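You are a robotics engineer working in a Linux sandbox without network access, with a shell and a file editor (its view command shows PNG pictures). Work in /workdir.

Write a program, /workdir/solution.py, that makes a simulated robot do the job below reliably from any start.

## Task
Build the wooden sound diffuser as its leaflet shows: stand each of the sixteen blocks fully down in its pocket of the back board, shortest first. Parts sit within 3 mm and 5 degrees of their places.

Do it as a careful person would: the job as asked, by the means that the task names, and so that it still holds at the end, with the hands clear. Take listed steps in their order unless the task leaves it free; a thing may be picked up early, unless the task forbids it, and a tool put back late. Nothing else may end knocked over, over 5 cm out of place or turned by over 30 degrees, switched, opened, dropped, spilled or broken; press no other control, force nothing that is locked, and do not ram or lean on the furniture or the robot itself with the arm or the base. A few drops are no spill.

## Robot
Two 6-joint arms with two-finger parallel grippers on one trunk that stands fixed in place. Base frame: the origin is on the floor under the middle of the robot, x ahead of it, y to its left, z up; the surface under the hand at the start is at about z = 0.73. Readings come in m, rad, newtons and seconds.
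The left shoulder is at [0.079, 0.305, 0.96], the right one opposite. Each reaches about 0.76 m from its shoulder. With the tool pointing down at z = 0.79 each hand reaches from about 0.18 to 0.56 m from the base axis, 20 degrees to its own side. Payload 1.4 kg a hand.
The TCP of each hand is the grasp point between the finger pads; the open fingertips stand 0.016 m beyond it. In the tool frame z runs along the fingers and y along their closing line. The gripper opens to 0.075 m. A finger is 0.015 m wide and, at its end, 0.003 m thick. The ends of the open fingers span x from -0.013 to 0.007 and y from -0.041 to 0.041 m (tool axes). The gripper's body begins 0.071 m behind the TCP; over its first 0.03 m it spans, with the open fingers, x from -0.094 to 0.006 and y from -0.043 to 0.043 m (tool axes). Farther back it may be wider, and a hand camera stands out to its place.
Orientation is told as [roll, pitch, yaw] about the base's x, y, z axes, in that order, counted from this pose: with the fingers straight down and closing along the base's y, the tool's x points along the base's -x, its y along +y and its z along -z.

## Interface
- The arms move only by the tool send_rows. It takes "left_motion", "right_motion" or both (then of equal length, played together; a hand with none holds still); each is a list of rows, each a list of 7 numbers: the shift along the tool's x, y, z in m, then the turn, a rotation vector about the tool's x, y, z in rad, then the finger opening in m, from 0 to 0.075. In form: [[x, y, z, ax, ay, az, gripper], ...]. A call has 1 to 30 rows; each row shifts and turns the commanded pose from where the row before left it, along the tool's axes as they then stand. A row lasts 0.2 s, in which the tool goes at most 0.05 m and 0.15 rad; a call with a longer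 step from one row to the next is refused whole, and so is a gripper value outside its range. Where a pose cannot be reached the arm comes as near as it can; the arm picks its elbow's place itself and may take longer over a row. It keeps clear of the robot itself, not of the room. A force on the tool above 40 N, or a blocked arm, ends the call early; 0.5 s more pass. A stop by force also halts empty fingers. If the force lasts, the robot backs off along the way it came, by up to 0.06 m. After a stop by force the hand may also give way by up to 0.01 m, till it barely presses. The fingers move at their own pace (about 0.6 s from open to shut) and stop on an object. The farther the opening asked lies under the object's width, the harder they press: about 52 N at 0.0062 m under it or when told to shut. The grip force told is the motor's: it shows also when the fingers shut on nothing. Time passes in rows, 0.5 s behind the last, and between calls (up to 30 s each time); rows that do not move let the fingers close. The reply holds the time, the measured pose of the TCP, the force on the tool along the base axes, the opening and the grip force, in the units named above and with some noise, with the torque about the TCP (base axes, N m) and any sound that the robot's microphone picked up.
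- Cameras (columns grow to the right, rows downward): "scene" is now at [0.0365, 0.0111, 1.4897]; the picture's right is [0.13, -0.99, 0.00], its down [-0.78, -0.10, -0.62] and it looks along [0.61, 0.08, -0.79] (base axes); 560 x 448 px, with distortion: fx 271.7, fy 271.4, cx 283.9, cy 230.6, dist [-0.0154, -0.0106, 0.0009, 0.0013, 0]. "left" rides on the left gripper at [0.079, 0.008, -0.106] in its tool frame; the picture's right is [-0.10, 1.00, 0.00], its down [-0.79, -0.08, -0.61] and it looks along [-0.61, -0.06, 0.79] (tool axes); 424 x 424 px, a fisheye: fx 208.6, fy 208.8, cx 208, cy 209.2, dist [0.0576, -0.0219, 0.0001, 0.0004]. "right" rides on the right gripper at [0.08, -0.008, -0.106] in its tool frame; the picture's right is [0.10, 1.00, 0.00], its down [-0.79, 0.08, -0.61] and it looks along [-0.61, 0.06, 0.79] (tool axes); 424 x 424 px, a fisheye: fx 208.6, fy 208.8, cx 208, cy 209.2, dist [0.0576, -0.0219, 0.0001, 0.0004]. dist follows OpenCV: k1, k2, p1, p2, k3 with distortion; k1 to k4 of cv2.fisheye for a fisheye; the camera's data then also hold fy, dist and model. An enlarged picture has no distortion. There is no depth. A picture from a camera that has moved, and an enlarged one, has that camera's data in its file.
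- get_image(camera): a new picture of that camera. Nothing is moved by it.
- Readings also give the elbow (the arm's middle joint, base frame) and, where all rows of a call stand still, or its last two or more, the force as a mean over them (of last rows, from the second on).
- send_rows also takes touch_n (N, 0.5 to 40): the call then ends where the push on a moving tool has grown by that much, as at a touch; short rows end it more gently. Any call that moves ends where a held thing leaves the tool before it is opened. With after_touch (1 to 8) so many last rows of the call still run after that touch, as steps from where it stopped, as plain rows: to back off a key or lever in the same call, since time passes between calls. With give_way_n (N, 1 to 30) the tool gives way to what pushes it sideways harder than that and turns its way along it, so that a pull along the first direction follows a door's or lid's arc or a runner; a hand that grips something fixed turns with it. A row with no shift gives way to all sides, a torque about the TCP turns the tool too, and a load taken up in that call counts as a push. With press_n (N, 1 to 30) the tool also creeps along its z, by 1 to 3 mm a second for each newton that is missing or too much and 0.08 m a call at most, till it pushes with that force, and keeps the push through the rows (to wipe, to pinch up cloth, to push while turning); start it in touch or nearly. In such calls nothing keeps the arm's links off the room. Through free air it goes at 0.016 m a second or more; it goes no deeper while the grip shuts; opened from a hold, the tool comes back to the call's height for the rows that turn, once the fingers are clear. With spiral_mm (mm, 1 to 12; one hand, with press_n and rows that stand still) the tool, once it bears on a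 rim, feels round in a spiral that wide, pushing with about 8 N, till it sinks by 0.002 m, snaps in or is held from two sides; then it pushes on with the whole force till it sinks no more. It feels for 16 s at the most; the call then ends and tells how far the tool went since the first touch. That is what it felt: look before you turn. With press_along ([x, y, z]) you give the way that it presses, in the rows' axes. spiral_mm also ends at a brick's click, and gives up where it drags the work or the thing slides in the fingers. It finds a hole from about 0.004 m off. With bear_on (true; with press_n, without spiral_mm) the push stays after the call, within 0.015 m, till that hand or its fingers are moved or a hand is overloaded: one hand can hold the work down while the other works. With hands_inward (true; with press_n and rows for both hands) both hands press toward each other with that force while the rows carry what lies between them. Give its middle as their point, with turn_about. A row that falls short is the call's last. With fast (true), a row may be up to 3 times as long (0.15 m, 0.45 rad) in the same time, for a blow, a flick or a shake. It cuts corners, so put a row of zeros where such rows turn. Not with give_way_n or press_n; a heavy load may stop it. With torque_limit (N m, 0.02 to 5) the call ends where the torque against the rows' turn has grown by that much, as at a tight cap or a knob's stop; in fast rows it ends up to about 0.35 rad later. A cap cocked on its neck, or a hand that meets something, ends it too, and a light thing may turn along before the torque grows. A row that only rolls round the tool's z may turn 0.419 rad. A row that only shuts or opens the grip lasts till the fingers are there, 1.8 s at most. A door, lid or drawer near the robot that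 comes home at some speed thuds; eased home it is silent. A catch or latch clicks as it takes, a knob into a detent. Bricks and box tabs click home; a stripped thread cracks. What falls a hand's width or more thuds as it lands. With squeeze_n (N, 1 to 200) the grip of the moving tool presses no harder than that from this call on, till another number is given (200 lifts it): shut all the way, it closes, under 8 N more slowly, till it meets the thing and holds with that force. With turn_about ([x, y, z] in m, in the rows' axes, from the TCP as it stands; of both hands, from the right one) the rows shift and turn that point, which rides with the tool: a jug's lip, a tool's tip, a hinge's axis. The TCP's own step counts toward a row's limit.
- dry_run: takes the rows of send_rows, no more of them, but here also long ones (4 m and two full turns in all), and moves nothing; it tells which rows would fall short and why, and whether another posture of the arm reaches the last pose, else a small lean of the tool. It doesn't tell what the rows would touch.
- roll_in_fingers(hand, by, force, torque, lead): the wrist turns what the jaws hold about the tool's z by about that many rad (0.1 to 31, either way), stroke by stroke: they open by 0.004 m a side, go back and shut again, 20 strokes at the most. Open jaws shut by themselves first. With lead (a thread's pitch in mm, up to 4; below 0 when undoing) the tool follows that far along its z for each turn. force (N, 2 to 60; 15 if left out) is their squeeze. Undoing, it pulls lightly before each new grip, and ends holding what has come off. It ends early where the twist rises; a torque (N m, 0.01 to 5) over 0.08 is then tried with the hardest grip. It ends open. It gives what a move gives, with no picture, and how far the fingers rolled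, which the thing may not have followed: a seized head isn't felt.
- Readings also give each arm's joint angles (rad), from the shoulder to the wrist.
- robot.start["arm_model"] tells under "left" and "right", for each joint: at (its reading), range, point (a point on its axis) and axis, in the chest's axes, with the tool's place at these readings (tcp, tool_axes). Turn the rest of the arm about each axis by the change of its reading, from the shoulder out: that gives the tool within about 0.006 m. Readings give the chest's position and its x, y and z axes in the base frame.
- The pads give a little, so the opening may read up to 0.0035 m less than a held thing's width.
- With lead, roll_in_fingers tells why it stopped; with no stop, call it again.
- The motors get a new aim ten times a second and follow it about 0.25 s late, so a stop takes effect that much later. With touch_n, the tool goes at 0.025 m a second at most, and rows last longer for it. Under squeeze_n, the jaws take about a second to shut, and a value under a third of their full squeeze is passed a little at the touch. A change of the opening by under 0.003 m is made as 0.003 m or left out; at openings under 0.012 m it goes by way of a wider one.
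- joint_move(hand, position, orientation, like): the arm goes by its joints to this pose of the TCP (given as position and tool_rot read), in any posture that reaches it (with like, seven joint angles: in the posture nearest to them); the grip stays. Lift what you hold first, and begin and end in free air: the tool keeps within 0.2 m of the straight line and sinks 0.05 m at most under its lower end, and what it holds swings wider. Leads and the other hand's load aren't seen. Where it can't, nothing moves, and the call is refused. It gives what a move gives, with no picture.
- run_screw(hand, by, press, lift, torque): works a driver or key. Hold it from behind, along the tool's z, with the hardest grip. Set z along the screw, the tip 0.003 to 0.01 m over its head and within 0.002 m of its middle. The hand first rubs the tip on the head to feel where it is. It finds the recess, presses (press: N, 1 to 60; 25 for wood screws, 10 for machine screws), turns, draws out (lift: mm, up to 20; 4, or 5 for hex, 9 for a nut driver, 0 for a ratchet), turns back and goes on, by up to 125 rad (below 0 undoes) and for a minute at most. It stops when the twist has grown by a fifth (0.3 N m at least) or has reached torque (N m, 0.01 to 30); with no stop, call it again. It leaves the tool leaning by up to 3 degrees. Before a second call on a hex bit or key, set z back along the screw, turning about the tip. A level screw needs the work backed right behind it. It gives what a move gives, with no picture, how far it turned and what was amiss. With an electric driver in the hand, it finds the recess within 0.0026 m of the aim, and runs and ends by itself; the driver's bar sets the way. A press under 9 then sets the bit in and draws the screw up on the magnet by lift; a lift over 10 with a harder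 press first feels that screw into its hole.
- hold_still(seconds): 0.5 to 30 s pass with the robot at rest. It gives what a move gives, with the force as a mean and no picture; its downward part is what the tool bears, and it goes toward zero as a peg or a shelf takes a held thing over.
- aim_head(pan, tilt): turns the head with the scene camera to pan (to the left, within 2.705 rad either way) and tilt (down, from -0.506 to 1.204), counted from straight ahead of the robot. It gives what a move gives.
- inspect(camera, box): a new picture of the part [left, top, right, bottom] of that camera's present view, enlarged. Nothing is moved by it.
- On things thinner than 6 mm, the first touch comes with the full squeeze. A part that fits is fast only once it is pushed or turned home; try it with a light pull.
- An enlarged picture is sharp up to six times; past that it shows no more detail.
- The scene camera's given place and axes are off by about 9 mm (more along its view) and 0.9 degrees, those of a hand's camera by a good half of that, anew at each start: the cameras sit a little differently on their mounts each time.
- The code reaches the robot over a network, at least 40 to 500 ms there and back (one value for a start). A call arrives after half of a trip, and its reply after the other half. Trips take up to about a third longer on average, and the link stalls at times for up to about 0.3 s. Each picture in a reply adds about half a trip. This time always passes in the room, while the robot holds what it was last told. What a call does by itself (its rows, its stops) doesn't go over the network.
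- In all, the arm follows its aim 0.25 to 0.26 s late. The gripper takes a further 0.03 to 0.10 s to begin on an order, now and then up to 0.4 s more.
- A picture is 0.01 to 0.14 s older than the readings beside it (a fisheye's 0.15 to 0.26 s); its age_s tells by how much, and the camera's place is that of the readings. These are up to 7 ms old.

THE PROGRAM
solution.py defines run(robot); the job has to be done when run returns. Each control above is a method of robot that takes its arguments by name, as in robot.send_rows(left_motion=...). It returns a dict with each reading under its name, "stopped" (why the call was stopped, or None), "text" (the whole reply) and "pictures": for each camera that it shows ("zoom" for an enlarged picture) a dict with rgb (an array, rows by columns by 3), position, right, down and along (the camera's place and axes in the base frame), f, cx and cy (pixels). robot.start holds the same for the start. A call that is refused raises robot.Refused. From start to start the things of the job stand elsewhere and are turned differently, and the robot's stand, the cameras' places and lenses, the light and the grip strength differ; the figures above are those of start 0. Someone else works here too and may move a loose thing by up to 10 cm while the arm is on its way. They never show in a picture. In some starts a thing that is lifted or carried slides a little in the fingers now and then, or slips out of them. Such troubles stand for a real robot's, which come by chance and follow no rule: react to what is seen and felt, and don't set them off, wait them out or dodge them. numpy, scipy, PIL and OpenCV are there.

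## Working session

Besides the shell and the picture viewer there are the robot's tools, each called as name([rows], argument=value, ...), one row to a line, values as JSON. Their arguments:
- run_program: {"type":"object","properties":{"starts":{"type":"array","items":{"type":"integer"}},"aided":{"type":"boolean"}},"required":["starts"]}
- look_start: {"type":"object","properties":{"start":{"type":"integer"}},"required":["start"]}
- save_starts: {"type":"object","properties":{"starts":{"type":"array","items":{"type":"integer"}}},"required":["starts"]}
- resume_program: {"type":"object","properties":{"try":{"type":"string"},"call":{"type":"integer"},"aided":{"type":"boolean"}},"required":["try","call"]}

Start 0 reads:
time: 0.0
left_position: [0.3071, 0.3793, 0.9473]
left_tool_rot: [0.007, 0.017, 0.01]
left_force: [-0.6, 0.7, -0.9]
left_torque: [0.01, 0.03, -0.02]
left_finger_gap: 0.075
left_grasp_force: 0.1
left_joint angles: [-0.262, 0.136, 0.0, 1.813, 1.208, 1.581, -0.251]
left_elbow: [0.114, 0.3138, 1.222]
right_position: [0.3248, -0.3585, 1.003]
right_tool_rot: [-0.01, 0.0, 0.018]
right_force: [-0.4, 0.3, 1.2]
right_torque: [0.0, -0.01, 0.05]
right_finger_gap: 0.075
right_grasp_force: 0.0
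right_joint angles: [-0.178, 0.162, 0.0, 1.559, 1.417, 1.581, -0.197]
right_elbow: [0.121, -0.3109, 1.221]
chest position: [0.0001, -0.0001, 0.9599]
chest axes: [[1.0, -0.0004, 0.0], [0.0004, 1.0, 0.0], [0.0, 0.0, 1.0]]
head pan, tilt: [0.133, 0.904]
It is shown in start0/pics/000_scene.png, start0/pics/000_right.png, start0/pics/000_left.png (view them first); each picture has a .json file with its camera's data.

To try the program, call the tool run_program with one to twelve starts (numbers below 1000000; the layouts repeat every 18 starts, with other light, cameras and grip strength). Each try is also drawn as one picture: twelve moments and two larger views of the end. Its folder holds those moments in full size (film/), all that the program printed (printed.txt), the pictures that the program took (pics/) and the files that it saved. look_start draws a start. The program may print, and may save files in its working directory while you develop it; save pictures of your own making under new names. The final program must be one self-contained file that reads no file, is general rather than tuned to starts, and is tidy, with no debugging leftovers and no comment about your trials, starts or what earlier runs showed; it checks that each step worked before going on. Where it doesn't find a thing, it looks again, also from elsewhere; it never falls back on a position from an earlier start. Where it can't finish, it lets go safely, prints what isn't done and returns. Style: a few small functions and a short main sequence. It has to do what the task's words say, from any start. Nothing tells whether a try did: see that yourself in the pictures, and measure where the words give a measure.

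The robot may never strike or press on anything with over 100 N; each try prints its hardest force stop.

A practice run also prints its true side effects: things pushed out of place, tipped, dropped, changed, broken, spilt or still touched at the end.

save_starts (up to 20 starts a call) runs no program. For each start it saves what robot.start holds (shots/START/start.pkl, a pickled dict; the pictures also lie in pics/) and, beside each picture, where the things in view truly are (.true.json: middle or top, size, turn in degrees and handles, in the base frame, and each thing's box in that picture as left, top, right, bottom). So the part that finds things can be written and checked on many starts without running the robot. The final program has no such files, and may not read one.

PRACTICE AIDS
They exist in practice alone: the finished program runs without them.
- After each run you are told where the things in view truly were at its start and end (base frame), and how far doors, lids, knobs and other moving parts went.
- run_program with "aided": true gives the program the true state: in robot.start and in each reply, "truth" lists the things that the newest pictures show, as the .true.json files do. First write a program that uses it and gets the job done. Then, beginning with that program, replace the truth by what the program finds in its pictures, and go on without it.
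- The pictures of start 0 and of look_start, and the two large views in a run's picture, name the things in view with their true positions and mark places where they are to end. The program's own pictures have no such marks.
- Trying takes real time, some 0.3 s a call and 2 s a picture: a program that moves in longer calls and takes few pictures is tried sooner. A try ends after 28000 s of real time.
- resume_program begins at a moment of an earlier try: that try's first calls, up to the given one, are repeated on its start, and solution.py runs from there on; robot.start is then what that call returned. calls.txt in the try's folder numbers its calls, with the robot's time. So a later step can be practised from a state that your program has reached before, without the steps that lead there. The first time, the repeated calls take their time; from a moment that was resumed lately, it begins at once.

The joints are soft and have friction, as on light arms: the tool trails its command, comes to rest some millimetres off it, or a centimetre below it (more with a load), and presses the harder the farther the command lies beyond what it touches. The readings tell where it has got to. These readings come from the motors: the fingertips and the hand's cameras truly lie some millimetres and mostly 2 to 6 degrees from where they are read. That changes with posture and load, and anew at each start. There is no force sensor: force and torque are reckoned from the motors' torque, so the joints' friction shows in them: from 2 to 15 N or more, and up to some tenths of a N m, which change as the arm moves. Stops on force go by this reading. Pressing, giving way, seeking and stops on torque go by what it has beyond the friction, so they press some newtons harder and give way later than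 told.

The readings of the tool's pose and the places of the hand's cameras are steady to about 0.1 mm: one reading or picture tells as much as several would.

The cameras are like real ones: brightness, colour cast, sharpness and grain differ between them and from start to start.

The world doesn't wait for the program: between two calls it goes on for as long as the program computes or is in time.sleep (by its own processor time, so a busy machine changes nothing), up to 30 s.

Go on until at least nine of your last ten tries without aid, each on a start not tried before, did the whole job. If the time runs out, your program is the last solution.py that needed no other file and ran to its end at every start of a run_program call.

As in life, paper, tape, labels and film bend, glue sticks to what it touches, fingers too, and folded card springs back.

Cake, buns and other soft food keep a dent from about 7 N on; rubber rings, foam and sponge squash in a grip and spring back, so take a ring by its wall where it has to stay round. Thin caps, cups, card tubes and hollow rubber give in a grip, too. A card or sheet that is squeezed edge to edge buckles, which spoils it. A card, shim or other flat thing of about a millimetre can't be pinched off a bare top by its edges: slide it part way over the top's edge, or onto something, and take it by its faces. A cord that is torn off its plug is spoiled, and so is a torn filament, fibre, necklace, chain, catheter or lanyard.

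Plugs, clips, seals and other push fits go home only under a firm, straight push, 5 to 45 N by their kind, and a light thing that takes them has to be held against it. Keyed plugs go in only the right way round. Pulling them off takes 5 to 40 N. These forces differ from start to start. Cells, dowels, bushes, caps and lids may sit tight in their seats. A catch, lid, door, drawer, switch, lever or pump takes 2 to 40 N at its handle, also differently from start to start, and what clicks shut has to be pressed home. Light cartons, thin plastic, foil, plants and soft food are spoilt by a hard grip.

```bash
cd /workdir; ls -laR . | head -50; cat start0/pics/*.json | head -100; nproc; free -g; python3 -c "import cv2, scipy, numpy; print(cv2.__version__, scipy.__version__, numpy.__version__)"; pip list 2>/dev/null | head -60
```

```text
.:
total 16
drwxr-xr-x  4 agent agent 4096 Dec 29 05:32 .
drwxr-xr-x 22 root  root  4096 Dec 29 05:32 ..
drwxr-xr-x  2 agent agent 4096 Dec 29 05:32 pics
drwxr-xr-x  3 agent agent 4096 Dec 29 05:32 start0

./pics:
total 8
drwxr-xr-x 2 agent agent 4096 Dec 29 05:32 .
drwxr-xr-x 4 agent agent 4096 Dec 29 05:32 ..

./start0:
total 12
drwxr-xr-x 3 agent agent 4096 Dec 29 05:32 .
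drwxr-xr-x 4 agent agent 4096 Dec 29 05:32 ..
drwxr-xr-x 2 agent agent 4096 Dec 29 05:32 pics

./start0/pics:
total 972
drwxr-xr-x 2 agent agent   4096 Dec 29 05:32 .
drwxr-xr-x 3 agent agent   4096 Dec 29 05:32 ..
-rw-r--r-- 1 agent agent    274 Jan  1  1970 000_left.json
-rw-r--r-- 1 agent agent 271030 Jan  1  1970 000_left.png
-rw-r--r-- 1 agent agent    276 Jan  1  1970 000_right.json
-rw-r--r-- 1 agent agent 280197 Jan  1  1970 000_right.png
-rw-r--r-- 1 agent agent    275 Jan  1  1970 000_scene.json
-rw-r--r-- 1 agent agent 416935 Jan  1  1970 000_scene.png
{"position": [0.2294, 0.3858, 1.0551], "right": [0.0871, 0.9962, 0.0048], "down": [0.7982, -0.0727, 0.598], "along": [0.5961, -0.0483, -0.8014], "f": 208.6, "cx": 208.0, "cy": 209.2, "fy": 208.8, "dist": [0.0576, -0.0219, 0.0001, 0.0004], "model": "fisheye", "age_s": 0.204}{"position": [0.2451, -0.3674, 1.1096], "right": [-0.1161, 0.9932, -0.0112], "down": [0.7845, 0.0985, 0.6123], "along": [0.6092, 0.0622, -0.7906], "f": 208.6, "cx": 208.0, "cy": 209.2, "fy": 208.8, "dist": [0.0576, -0.0219, 0.0001, 0.0004], "model": "fisheye", "age_s": 0.185}{"position": [0.0365, 0.0111, 1.4897], "right": [0.1326, -0.9912, 0.0], "down": [-0.7789, -0.1042, -0.6185], "along": [0.613, 0.082, -0.7858], "f": 271.7, "cx": 283.9, "cy": 230.6, "fy": 271.4, "dist": [-0.0154, -0.0106, 0.0009, 0.0013, 0], "model": "radial", "age_s": 0.025}2
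               total        used        free      shared  buff/cache   available
Mem:               3           0           3           0           0           3
Swap:              0           0           0
4.12.0 1.16.1 2.3.5
```

View /workdir/start0/pics/000_scene.png

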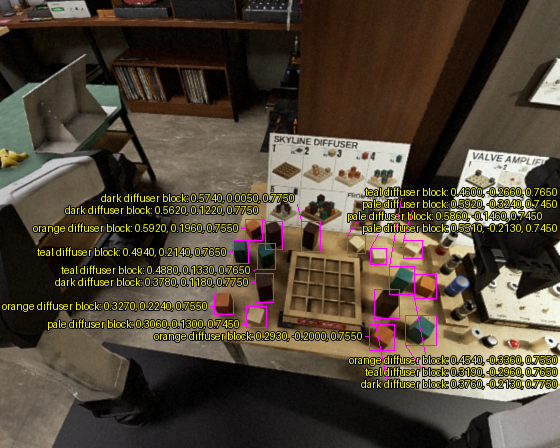

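View /workdir/start0/pics/000_right.png

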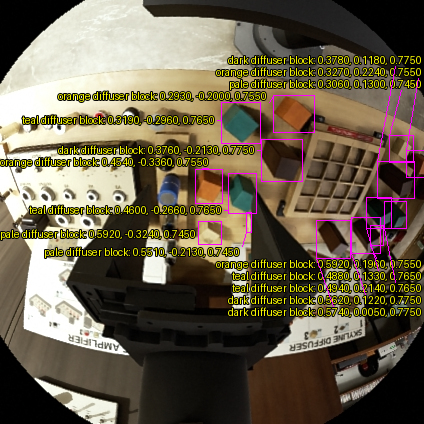

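View /workdir/start0/pics/000_left.png

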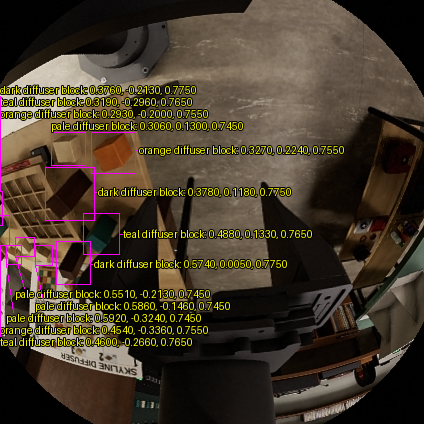

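save_starts(starts=[0,1,2,3,4,5,6,7,8,9,10,11,12,13,14,15,16,17])

```text
shots/0: start.pkl, pics/000_scene.true.json, pics/000_right.true.json, pics/000_left.true.json
shots/1: start.pkl, pics/000_scene.true.json, pics/000_right.true.json, pics/000_left.true.json
shots/2: start.pkl, pics/000_scene.true.json, pics/000_right.true.json, pics/000_left.true.json
shots/3: start.pkl, pics/000_scene.true.json, pics/000_right.true.json, pics/000_left.true.json
shots/4: start.pkl, pics/000_scene.true.json, pics/000_right.true.json, pics/000_left.true.json
shots/5: start.pkl, pics/000_scene.true.json, pics/000_right.true.json, pics/000_left.true.json
shots/6: start.pkl, pics/000_scene.true.json, pics/000_right.true.json, pics/000_left.true.json
shots/7: start.pkl, pics/000_scene.true.json, pics/000_right.true.json, pics/000_left.true.json
shots/8: start.pkl, pics/000_scene.true.json, pics/000_right.true.json, pics/000_left.true.json
shots/9: start.pkl, pics/000_scene.true.json, pics/000_right.true.json, pics/000_left.true.json
shots/10: start.pkl, pics/000_scene.true.json, pics/000_right.true.json, pics/000_left.true.json
shots/11: start.pkl, pics/000_scene.true.json, pics/000_right.true.json, pics/000_left.true.json
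shots/12: start.pkl, pics/000_scene.true.json, pics/000_right.true.json, pics/000_left.true.json
shots/13: start.pkl, pics/000_scene.true.json, pics/000_right.true.json, pics/000_left.true.json
shots/14: start.pkl, pics/000_scene.true.json, pics/000_right.true.json, pics/000_left.true.json
shots/15: start.pkl, pics/000_scene.true.json, pics/000_right.true.json, pics/000_left.true.json
shots/16: start.pkl, pics/000_scene.true.json, pics/000_right.true.json, pics/000_left.true.json
shots/17: start.pkl, pics/000_scene.true.json, pics/000_right.true.json, pics/000_left.true.json
```

```bash
cd /workdir; ls -R shots/0; cat shots/0/pics/000_scene.true.json; python3 -c "
import pickle,pprint
d=pickle.load(open('shots/0/start.pkl','rb'))
for k,v in d.items():
    if k=='pictures':
        for c,p in v.items(): print(c,{a:(b if a!='rgb' else b.shape) for a,b in p.items()})
    else: print(k, ':', v)
"
```

```text
shots/0:
pics
start.pkl

shots/0/pics:
000_left.json
000_left.png
000_left.true.json
000_right.json
000_right.png
000_right.true.json
000_scene.json
000_scene.png
000_scene.true.json
{"time_s": 0.0, "things": [{"name": "pale diffuser block", "centre": [0.551, -0.213, 0.745], "size": [0.04, 0.04, 0.03], "yaw": 97.0, "tilt": 0, "foot_top_z": [0.73, 0.76], "box": [370, 248, 386, 264]}, {"name": "pale diffuser block", "centre": [0.586, -0.146, 0.745], "size": [0.04, 0.04, 0.03], "yaw": -133.0, "tilt": 0, "foot_top_z": [0.73, 0.76], "box": [347, 235, 365, 253]}, {"name": "pale diffuser block", "centre": [0.306, 0.13, 0.745], "size": [0.04, 0.04, 0.03], "yaw": -100.0, "tilt": 0, "foot_top_z": [0.73, 0.76], "box": [246, 306, 266, 327]}, {"name": "pale diffuser block", "centre": [0.592, -0.324, 0.745], "size": [0.04, 0.04, 0.03], "yaw": 144.0, "tilt": 0, "foot_top_z": [0.73, 0.76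], "box": [403, 240, 422, 258]}, {"name": "orange diffuser block", "centre": [0.592, 0.196, 0.755], "size": [0.04, 0.04, 0.05], "yaw": 45.0, "tilt": 0, "foot_top_z": [0.73, 0.78], "box": [245, 219, 262, 240]}, {"name": "orange diffuser block", "centre": [0.454, -0.336, 0.755], "size": [0.04, 0.04, 0.05], "yaw": 69.0, "tilt": 0, "foot_top_z": [0.73, 0.78], "box": [414, 274, 436, 298]}, {"name": "orange diffuser block", "centre": [0.293, -0.2, 0.755], "size": [0.04, 0.04, 0.05], "yaw": 63.0, "tilt": 0, "foot_top_z": [0.73, 0.78], "box": [369, 324, 394, 350]}, {"name": "orange diffuser block", "centre": [0.327, 0.224, 0.755], "size": [0.04, 0.04, 0.05], "yaw": -82.0, "tilt": 0, "foot_top_z": [0.73, 0.78], "box": [214, 293, 233, 314]}, {"name": "teal diffuser block", "centre": [0.488, 0.133, 0.765], "size": [0.04, 0.04, 0.07], "yaw": -56.0, "tilt": 0, "foot_top_z": [0.73, 0.8], "box": [257, 243, 275, 269]}, {"name": "teal diffuser block", "centre": [0.46, -0.266, 0.765], "size": [0.04, 0.04, 0.07], "yaw": -25.0, "tilt": 0, "foot_top_z": [0.73, 0.8], "box": [389, 266, 414, 294]}, {"name": "teal diffuser block", "centre": [0.319, -0.296, 0.765], "size": [0.04, 0.04, 0.07], "yaw": 146.0, "tilt": 0, "foot_top_z": [0.73, 0.8], "box": [405, 315, 436, 345]}, {"name": "teal diffuser block", "centre": [0.494, 0.214, 0.765], "size": [0.04, 0.04, 0.07], "yaw": 100.0, "tilt": 0, "foot_top_z": [0.73, 0.8], "box": [233, 240, 248, 263]}, {"name": "dark diffuser block", "centre": [0.376, -0.213, 0.775], "size": [0.04, 0.04, 0.09], "yaw": -95.0, "tilt": 0, "foot_top_z": [0.73, 0.82], "box": [374, 289, 399, 318]}, {"name": "dark diffuser block", "centre": [0.562, 0.122, 0.775], "size": [0.04, 0.04, 0.09], "yaw": -144.0, "tilt": 0, "foot_top_z": [0.73, 0.82], "box": [265, 221, 282, 249]}, {"name":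 "dark diffuser block", "centre": [0.378, 0.118, 0.775], "size": [0.04, 0.04, 0.09], "yaw": 22.0, "tilt": 0, "foot_top_z": [0.73, 0.82], "box": [255, 273, 273, 302]}, {"name": "dark diffuser block", "centre": [0.574, 0.005, 0.775], "size": [0.04, 0.04, 0.09], "yaw": -111.0, "tilt": 0, "foot_top_z": [0.73, 0.82], "box": [301, 221, 320, 251]}]}stopped : None
text : time: 0.0
left_position: [0.3071, 0.3793, 0.9473]
left_tool_rot: [0.007, 0.017, 0.01]
left_force: [-0.6, 0.7, -0.9]
left_torque: [0.01, 0.03, -0.02]
left_finger_gap: 0.075
left_grasp_force: 0.1
left_joint angles: [-0.262, 0.136, 0.0, 1.813, 1.208, 1.581, -0.251]
left_elbow: [0.114, 0.3138, 1.222]
right_position: [0.3248, -0.3585, 1.003]
right_tool_rot: [-0.01, 0.0, 0.018]
right_force: [-0.4, 0.3, 1.2]
right_torque: [0.0, -0.01, 0.05]
right_finger_gap: 0.075
right_grasp_force: 0.0
right_joint angles: [-0.178, 0.162, 0.0, 1.559, 1.417, 1.581, -0.197]
right_elbow: [0.121, -0.3109, 1.221]
chest position: [0.0001, -0.0001, 0.9599]
chest axes: [[1.0, -0.0004, 0.0], [0.0004, 1.0, 0.0], [0.0, 0.0, 1.0]]
head pan, tilt: [0.133, 0.904]
time : 0.0
left_position : [0.3071, 0.3793, 0.9473]
left_tool_rot : [0.007, 0.017, 0.01]
left_force : [-0.6, 0.7, -0.9]
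left_torque : [0.01, 0.03, -0.02]
left_finger_gap : 0.075
left_grasp_force : 0.1
left_joint angles : [-0.262, 0.136, 0.0, 1.813, 1.208, 1.581, -0.251]
left_elbow : [0.114, 0.3138, 1.222]
right_position : [0.3248, -0.3585, 1.003]
right_tool_rot : [-0.01, 0.0, 0.018]
right_force : [-0.4, 0.3, 1.2]
right_torque : [0.0, -0.01, 0.05]
right_finger_gap : 0.075
right_grasp_force : 0.0
right_joint angles : [-0.178, 0.162, 0.0, 1.559, 1.417, 1.581, -0.197]
right_elbow : [0.121, -0.3109, 1.221]
chest position : [0.0001, -0.0001, 0.9599]
chest axes : [[1.0, -0.0004, 0.0], [0.0004, 1.0, 0.0], [0.0, 0.0, 1.0]]
head pan, tilt : [0.133, 0.904]
scene {'position': array([0.0365, 0.0111, 1.4897]), 'right': array([ 0.1326, -0.9912,  0.    ]), 'down': array([-0.7789, -0.1042, -0.6185]), 'along': array([ 0.613 ,  0.082 , -0.7858]), 'f': 271.7, 'cx': 283.9, 'cy': 230.6, 'fy': 271.4, 'dist': array([-0.0154, -0.0106,  0.0009,  0.0013,  0.    ]), 'model': 'radial', 'age_s': 0.025, 'rgb': (448, 560, 3)}
right {'position': array([ 0.2451, -0.3674,  1.1096]), 'right': array([-0.1161,  0.9932, -0.0112]), 'down': array([0.7845, 0.0985, 0.6123]), 'along': array([ 0.6092,  0.0622, -0.7906]), 'f': 208.6, 'cx': 208.0, 'cy': 209.2, 'fy': 208.8, 'dist': array([ 0.0576, -0.0219,  0.0001,  0.0004]), 'model': 'fisheye', 'age_s': 0.185, 'rgb': (424, 424, 3)}
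left {'position': array([0.2294, 0.3858, 1.0551]), 'right': array([0.0871, 0.9962, 0.0048]), 'down': array([ 0.7982, -0.0727,  0.598 ]), 'along': array([ 0.5961, -0.0483, -0.8014]), 'f': 208.6, 'cx': 208.0, 'cy': 209.2, 'fy': 208.8, 'dist': array([ 0.0576, -0.0219,  0.0001,  0.0004]), 'model': 'fisheye', 'age_s': 0.204, 'rgb': (424, 424, 3)}
arm_model : {'left': {'at': [-0.26232, 0.13561, 0.0, 1.81392, 1.20777, 1.58127, -0.25185], 'range': [[-2.58309, 3.01942], [-1.53589, 2.05949], [0.0, 0.0], [0.03491, 3.05433], [-1.53589, 1.53589], [0.03491, 3.10669], [-2.05949, 2.05949]], 'point': [[0.06, 0.3, -0.0409], [0.0793, 0.3052, 0.0], [0.0793, 0.3052, 0.0], [0.1138, 0.3144, 0.2616], [0.3551, 0.3792, 0.2267], [0.3921, 0.3892, 0.1521], [0.3533, 0.3791, 0.1174]], 'axis': [[0.0, 0.0, -1.0], [-0.2593, 0.9658, 0.0], [0.0, 0.0, 0.0], [-0.2593, 0.9658, 0.0], [-0.2593, 0.9658, 0.0], [0.9657, 0.2593, -0.0157], [0.0178, -0.006, 0.9998]], 'slides': [False, False, False, False, False, False, False], 'tcp': [0.307, 0.3795, -0.0128], 'tool_axes': [[-0.9998, -0.0105, 0.0178], [-0.0104, 0.9999, 0.0062], [-0.0178, 0.006, -0.9998]]}, 'right': {'at': [-0.17872, 0.16162, 0.0, 1.55945, 1.41773, 1.58162, -0.19722], 'range': [[-2.58309, 3.01942], [-1.53589, 2.05949], [0.0, 0.0], [0.03491, 3.05433], [-1.53589, 1.53589], [0.03491, 3.10669], [-2.05949, 2.05949]], 'point': [[0.06, -0.3, -0.0409], [0.0797, -0.3035, 0.0], [0.0797, -0.3035, 0.0], [0.1215, -0.3111, 0.2606], [0.3687, -0.3558, 0.2832], [0.4078, -0.3628, 0.2093], [0.3689, -0.3562, 0.1739]], 'axis': [[0.0, 0.0, 1.0], [0.1778, 0.9841, 0.0], [0.0, 0.0, 0.0], [0.1778, 0.9841, 0.0], [0.1778, 0.9841, 0.0], [-0.9841, 0.1778, -0.0028], [0.0009, -0.0112, -0.9999]], 'slides': [False, False, False, False, False, False, False], 'tcp': [0.325, -0.3585, 0.0429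], 'tool_axes': [[-0.9998, -0.0185, -0.0007], [-0.0185, 0.9998, -0.0112], [0.0009, -0.0112, -0.9999]]}}
```

```bash
cd /workdir; mkdir -p dev; python3 -c "
from PIL import Image
for g in range(3):
    W=Image.new('RGB',(560*3,448*2))
    for i in range(6):
        W.paste(Image.open(f'shots/{g*6+i}/pics/000_scene.png'),(560*(i%3),448*(i//3)))
    W.save(f'dev/m{g}.png')
im=Image.open('shots/0/pics/000_scene.png').crop((200,120,460,370)).resize((1040,1000),Image.LANCZOS); im.save('dev/z.png')
"
```

```text
(no output)
```

View /workdir/dev/m0.png

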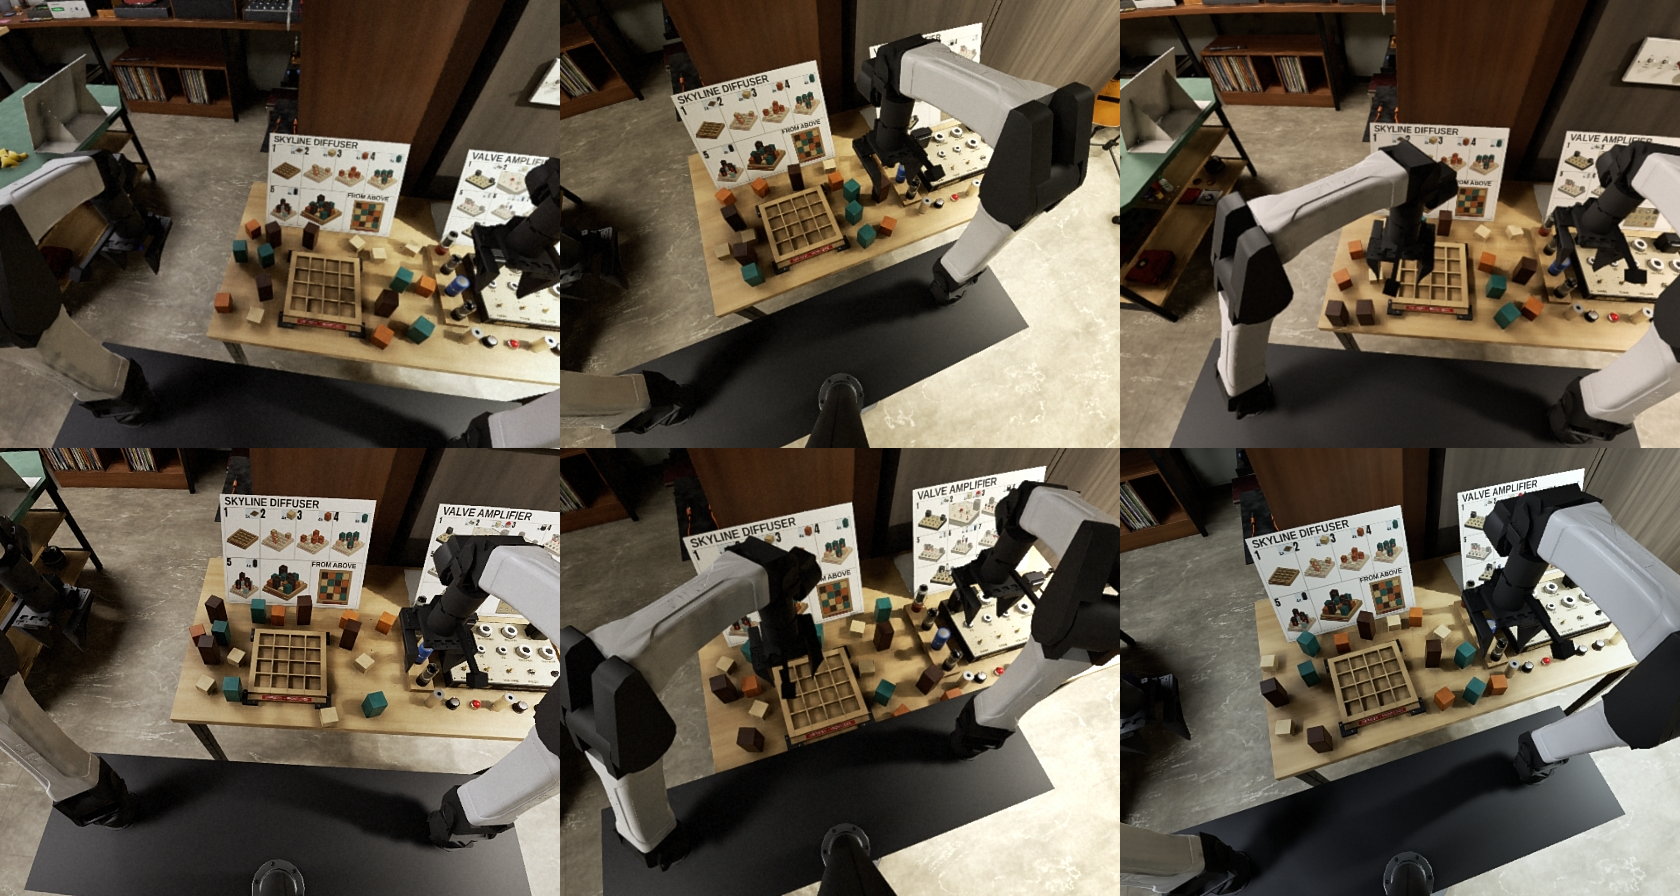

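View /workdir/dev/z.png

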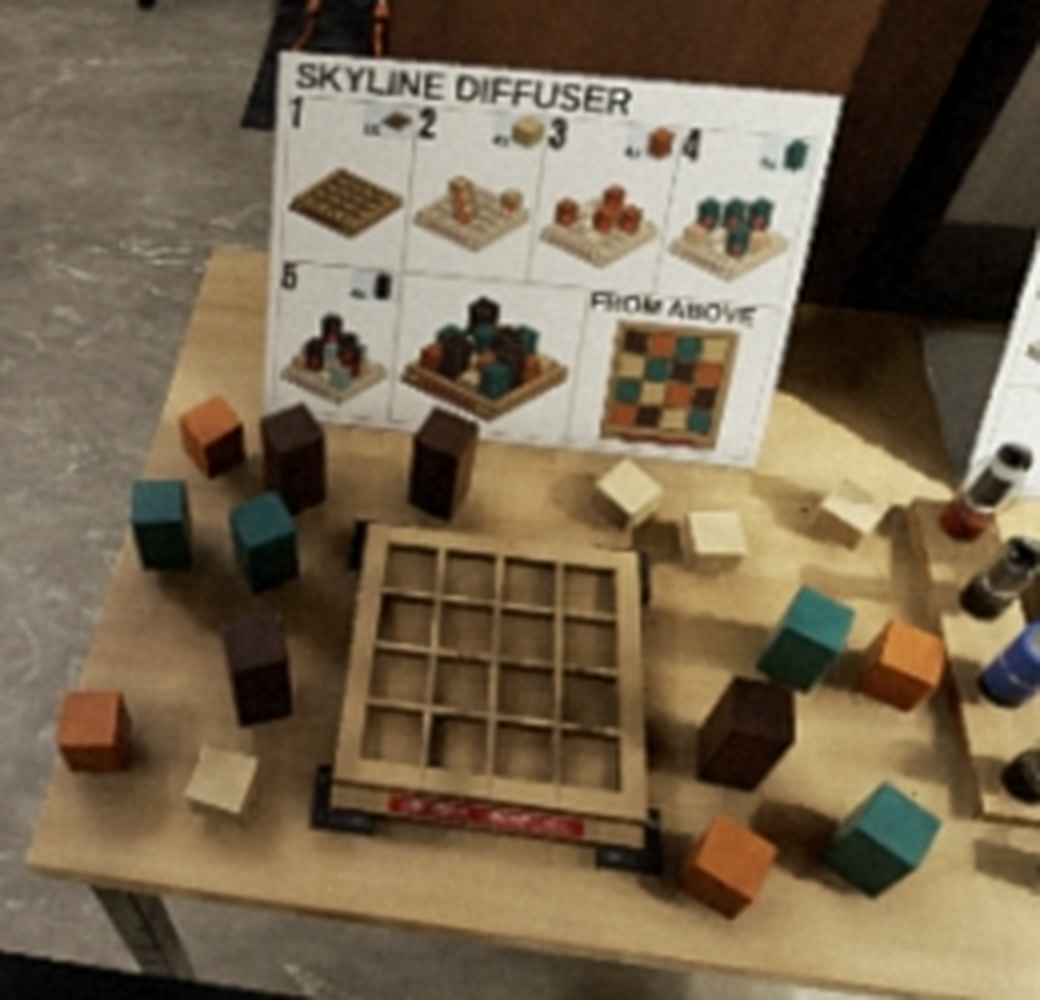

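View /workdir/dev/m1.png

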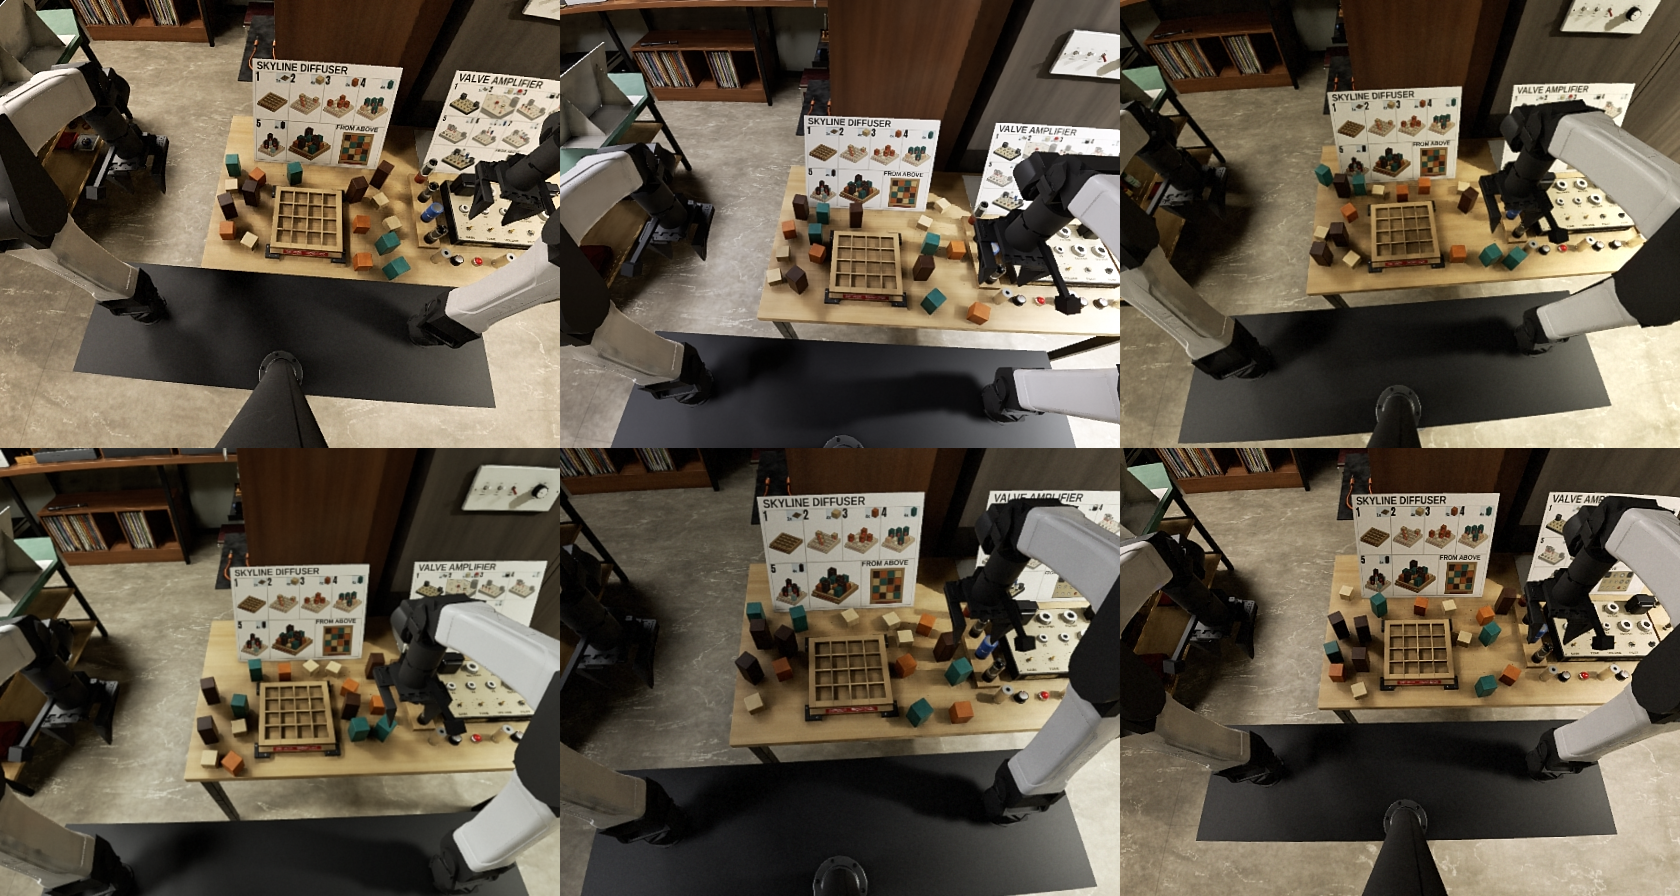

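View /workdir/dev/m2.png

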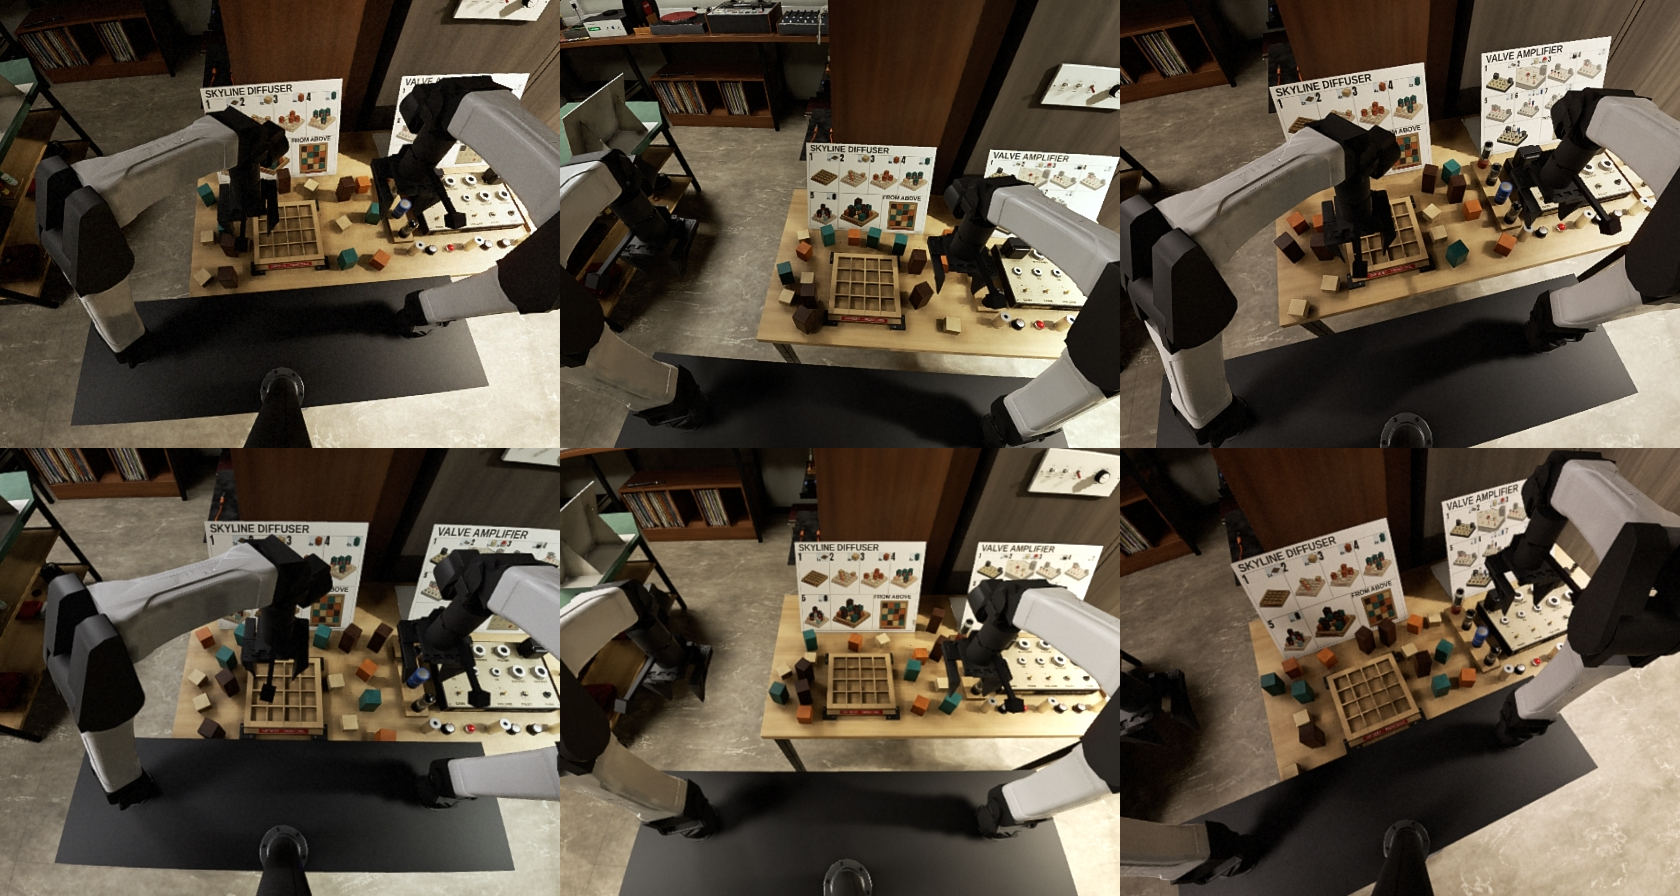

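```bash
cd /workdir; python3 -c "
import json,pickle
import numpy as np
for s in range(18):
    T={}
    for c in ['scene','left','right']:
        for t in json.load(open(f'shots/{s}/pics/000_{c}.true.json'))['things']:
            T[(t['name'],tuple(t['centre']))]=t
    d=pickle.load(open(f'shots/{s}/start.pkl','rb'))
    P=np.array([k[1] for k in T])
    D=np.linalg.norm(P[:,None,:2]-P[None,:,:2],axis=2)+np.eye(len(P))
    print(s,len(T),set(k[0] for k in T if 'block' not in k[0]),P.min(0),P.max(0),'mind',D.min().round(3),set((t['tilt'],tuple(t['size']),t['foot_top_z'][0]) for t in T.values()),d['left_position'],d['right_position'],d['head pan, tilt'], d['chest position'])
"
```

```text
0 16 set() [ 0.293 -0.336  0.745] [0.592 0.224 0.775] mind 0.07 {(0, (0.04, 0.04, 0.03), 0.73), (0, (0.04, 0.04, 0.05), 0.73), (0, (0.04, 0.04, 0.07), 0.73), (0, (0.04, 0.04, 0.09), 0.73)} [0.3071, 0.3793, 0.9473] [0.3248, -0.3585, 1.003] [0.133, 0.904] [0.0001, -0.0001, 0.9599]
1 16 set() [ 0.293 -0.334  0.745] [0.594 0.19  0.775] mind 0.06 {(0, (0.04, 0.04, 0.03), 0.73), (0, (0.04, 0.04, 0.05), 0.73), (0, (0.04, 0.04, 0.07), 0.73), (0, (0.04, 0.04, 0.09), 0.73)} [0.3092, 0.3742, 0.9483] [0.2957, -0.2607, 0.9905] [-0.396, 1.112] [0.0001, -0.0001, 0.9601]
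2 16 set() [ 0.266 -0.32   0.745] [0.59  0.205 0.775] mind 0.075 {(0, (0.04, 0.04, 0.03), 0.73), (0, (0.04, 0.04, 0.05), 0.73), (0, (0.04, 0.04, 0.07), 0.73), (0, (0.04, 0.04, 0.09), 0.73)} [0.2703, 0.0136, 0.9865] [0.3423, -0.345, 0.9744] [0.079, 0.951] [-0.0, -0.0002, 0.96]
3 16 set() [ 0.314 -0.28   0.745] [0.634 0.267 0.775] mind 0.06 {(0, (0.04, 0.04, 0.03), 0.73), (0, (0.04, 0.04, 0.05), 0.73), (0, (0.04, 0.04, 0.07), 0.73), (0, (0.04, 0.04, 0.09), 0.73)} [0.3606, 0.4685, 0.9518] [0.3507, -0.2777, 0.9494] [0.059, 1.077] [-0.0002, -0.0, 0.96]
4 16 set() [ 0.182 -0.373  0.745] [0.504 0.185 0.775] mind 0.065 {(0, (0.04, 0.04, 0.03), 0.73), (0, (0.04, 0.04, 0.05), 0.73), (0, (0.04, 0.04, 0.07), 0.73), (0, (0.04, 0.04, 0.09), 0.73)} [0.2736, -0.0076, 0.9525] [0.2941, -0.4369, 0.9493] [-0.321, 1.126] [-0.0002, 0.0001, 0.9599]
5 16 set() [ 0.286 -0.369  0.745] [0.597 0.223 0.775] mind 0.07 {(0, (0.04, 0.04, 0.03), 0.73), (0, (0.04, 0.04, 0.05), 0.73), (0, (0.04, 0.04, 0.07), 0.73), (0, (0.04, 0.04, 0.09), 0.73)} [0.3096, 0.3716, 0.9488] [0.2622, -0.2941, 1.0215] [-0.311, 1.073] [-0.0002, 0.0, 0.96]
6 16 set() [ 0.226 -0.305  0.745] [0.537 0.203 0.775] mind 0.068 {(0, (0.04, 0.04, 0.03), 0.73), (0, (0.04, 0.04, 0.05), 0.73), (0, (0.04, 0.04, 0.07), 0.73), (0, (0.04, 0.04, 0.09), 0.73)} [0.3155, 0.3455, 0.9495] [0.2975, -0.452, 0.9504] [0.082, 1.155] [0.0001, 0.0001, 0.96]
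7 16 set() [ 0.274 -0.352  0.745] [0.659 0.221 0.775] mind 0.066 {(0, (0.04, 0.04, 0.03), 0.73), (0, (0.04, 0.04, 0.05), 0.73), (0, (0.04, 0.04, 0.07), 0.73), (0, (0.04, 0.04, 0.09), 0.73)} [0.3098, 0.3715, 0.9488] [0.2618, -0.2953, 0.997] [0.045, 0.963] [0.0001, 0.0001, 0.9599]
8 16 set() [ 0.29  -0.368  0.745] [0.659 0.221 0.775] mind 0.058 {(0, (0.04, 0.04, 0.03), 0.73), (0, (0.04, 0.04, 0.05), 0.73), (0, (0.04, 0.04, 0.07), 0.73), (0, (0.04, 0.04, 0.09), 0.73)} [0.3776, 0.4373, 0.9526] [0.2855, -0.2714, 0.9822] [-0.068, 1.051] [-0.0001, 0.0, 0.96]
9 16 set() [ 0.318 -0.305  0.745] [0.638 0.202 0.775] mind 0.062 {(0, (0.04, 0.04, 0.03), 0.73), (0, (0.04, 0.04, 0.05), 0.73), (0, (0.04, 0.04, 0.07), 0.73), (0, (0.04, 0.04, 0.09), 0.73)} [0.3026, 0.3888, 0.9474] [0.3247, -0.269, 0.95] [-0.04, 0.929] [-0.0001, -0.0001, 0.9599]
10 16 set() [ 0.283 -0.328  0.745] [0.602 0.204 0.775] mind 0.07 {(0, (0.04, 0.04, 0.03), 0.73), (0, (0.04, 0.04, 0.05), 0.73), (0, (0.04, 0.04, 0.07), 0.73), (0, (0.04, 0.04, 0.09), 0.73)} [0.3065, 0.3804, 0.9477] [0.3658, -0.2952, 0.9503] [-0.049, 1.089] [0.0001, -0.0001, 0.9599]
11 16 set() [ 0.285 -0.337  0.745] [0.649 0.209 0.775] mind 0.065 {(0, (0.04, 0.04, 0.03), 0.73), (0, (0.04, 0.04, 0.05), 0.73), (0, (0.04, 0.04, 0.07), 0.73), (0, (0.04, 0.04, 0.09), 0.73)} [0.3062, 0.3814, 0.9494] [0.3104, -0.3172, 0.9804] [-0.014, 1.176] [0.0002, -0.0001, 0.9601]
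12 16 set() [ 0.228 -0.33   0.745] [0.544 0.207 0.775] mind 0.063 {(0, (0.04, 0.04, 0.03), 0.73), (0, (0.04, 0.04, 0.05), 0.73), (0, (0.04, 0.04, 0.07), 0.73), (0, (0.04, 0.04, 0.09), 0.73)} [0.2715, 0.033, 0.9521] [0.2748, -0.2825, 0.9957] [-0.091, 1.105] [-0.0001, 0.0002, 0.9598]
13 16 set() [ 0.287 -0.336  0.745] [0.61  0.199 0.775] mind 0.068 {(0, (0.04, 0.04, 0.03), 0.73), (0, (0.04, 0.04, 0.05), 0.73), (0, (0.04, 0.04, 0.07), 0.73), (0, (0.04, 0.04, 0.09), 0.73)} [0.2989, 0.3983, 0.9915] [0.3158, -0.2356, 0.9499] [0.052, 0.901] [-0.0001, 0.0001, 0.9601]
14 16 set() [ 0.268 -0.362  0.745] [0.617 0.214 0.775] mind 0.069 {(0, (0.04, 0.04, 0.03), 0.73), (0, (0.04, 0.04, 0.05), 0.73), (0, (0.04, 0.04, 0.07), 0.73), (0, (0.04, 0.04, 0.09), 0.73)} [0.2726, -0.0068, 0.9523] [0.2644, -0.3751, 0.9487] [-0.23, 1.075] [0.0001, -0.0002, 0.9601]
15 16 set() [ 0.189 -0.276  0.745] [0.491 0.25  0.775] mind 0.079 {(0, (0.04, 0.04, 0.03), 0.73), (0, (0.04, 0.04, 0.05), 0.73), (0, (0.04, 0.04, 0.07), 0.73), (0, (0.04, 0.04, 0.09), 0.73)} [0.273, 0.016, 0.9524] [0.2739, -0.2839, 0.9488] [0.028, 1.152] [0.0001, 0.0, 0.9601]
16 16 set() [ 0.347 -0.325  0.745] [0.705 0.204 0.775] mind 0.063 {(0, (0.04, 0.04, 0.03), 0.73), (0, (0.04, 0.04, 0.05), 0.73), (0, (0.04, 0.04, 0.07), 0.73), (0, (0.04, 0.04, 0.09), 0.73)} [0.3084, 0.371, 0.9464] [0.3155, -0.2775, 0.9492] [-0.007, 1.018] [-0.0001, -0.0001, 0.96]
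17 16 set() [ 0.199 -0.33   0.745] [0.493 0.214 0.775] mind 0.07 {(0, (0.04, 0.04, 0.03), 0.73), (0, (0.04, 0.04, 0.05), 0.73), (0, (0.04, 0.04, 0.07), 0.73), (0, (0.04, 0.04, 0.09), 0.73)} [0.3147, 0.3501, 0.9457] [0.2817, -0.4122, 0.9979] [-0.389, 1.124] [0.0001, -0.0001, 0.96]
```

```bash
cd /workdir; cat > solution.py <<'EOF'
import numpy as np, time, pickle
from scipy.spatial.transform import Rotation as Rot
R0=np.diag([-1.,1,-1])
def pose(r,h):
    return np.array(r[h+'_position']), Rot.from_euler('xyz',r[h+'_tool_rot']).as_matrix()@R0
def rows(p0,Ra,p1,Rb,g,n=None):
    rv=Rot.from_matrix(Ra.T@Rb).as_rotvec()
    n=n or int(max(1,np.ceil(max(np.linalg.norm(p1-p0)/0.04,np.linalg.norm(rv)/0.13))))
    out=[];R=Ra
    for i in range(n):
        out.append([*map(float,R.T@(p1-p0)/n),*map(float,rv/n),g]); R=R@Rot.from_rotvec(rv/n).as_matrix()
    return out
def proj(p,X):
    d=np.array(X)-p['position']; return p['cx']+p['f']*d@p['right']/(d@p['along']), p['cy']+p['f']*d@p['down']/(d@p['along'])
def run(robot):
    r=robot.start
    print([k for k in dir(robot) if not k.startswith('_')])
    pl,Rl=pose(r,'left'); pr,Rr=pose(r,'right')
    t=time.time()
    r=robot.send_rows(left_motion=rows(pl,Rl,np.array([0.28,0.45,1.02]),R0,0.075,14),right_motion=rows(pr,Rr,np.array([0.25,-0.52,1.02]),R0,0.075,14))
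    print(time.time()-t, r['text'], r.keys(), r.get('pictures',{}).keys())
    r=robot.aim_head(pan=-0.1,tilt=1.0)
    print(r['text'], r.get('pictures',{}).keys())
    r=robot.get_image(camera='scene'); print(r['text'],r.keys())
    p=r['pictures']['scene']
    u,v=proj(p,[0.42,-0.04,0.75])
    r=robot.inspect(camera='scene',box=[int(u-56),int(v-50),int(u+56),int(v+50)]); print(r['text']); print({k:(v if k!='rgb' else v.shape) for k,v in r['pictures']['zoom'].items()})
    u,v=proj(p,[0.68,-0.05,0.83])
    r=robot.inspect(camera='scene',box=[int(u-90),int(v-70),int(u+90),int(v+70)]); print(r['text']); print({k:(v if k!='rgb' else v.shape) for k,v in r['pictures']['zoom'].items()})
    u,v=proj(p,[0.45,-0.05,0.75])
    r=robot.inspect(camera='scene',box=[int(u-140),int(v-100),int(u+140),int(v+100)]); print(r['text']); print({k:(v if k!='rgb' else v.shape) for k,v in r['pictures']['zoom'].items()})
    r=robot.hold_still(seconds=0.5); print(r['text'])
    pr,Rr=pose(r,'right')
    r=robot.send_rows(right_motion=rows(pr,Rr,np.array([0.42,-0.04,0.92]),R0,0.075,16)); print(r['text'])
    r=robot.get_image(camera='right'); print(r['text'])
    r=robot.inspect(camera='right',box=[110,80,310,280]); print({k:(v if k!='rgb' else v.shape) for k,v in r['pictures']['zoom'].items()})
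    pr,Rr=pose(robot.hold_still(seconds=0.5),'right')
    r=robot.send_rows(right_motion=rows(pr,Rr,np.array([0.42,-0.04,0.83]),R0,0.075,6)); print(r['text'])
    r=robot.get_image(camera='right'); print(r['text'])
    r=robot.inspect(camera='right',box=[110,80,310,280])
    print(robot.dry_run(right_motion=[[-0.3,0,0,0,0,0,0.075]]))
EOF
```

```text
(no output)
```

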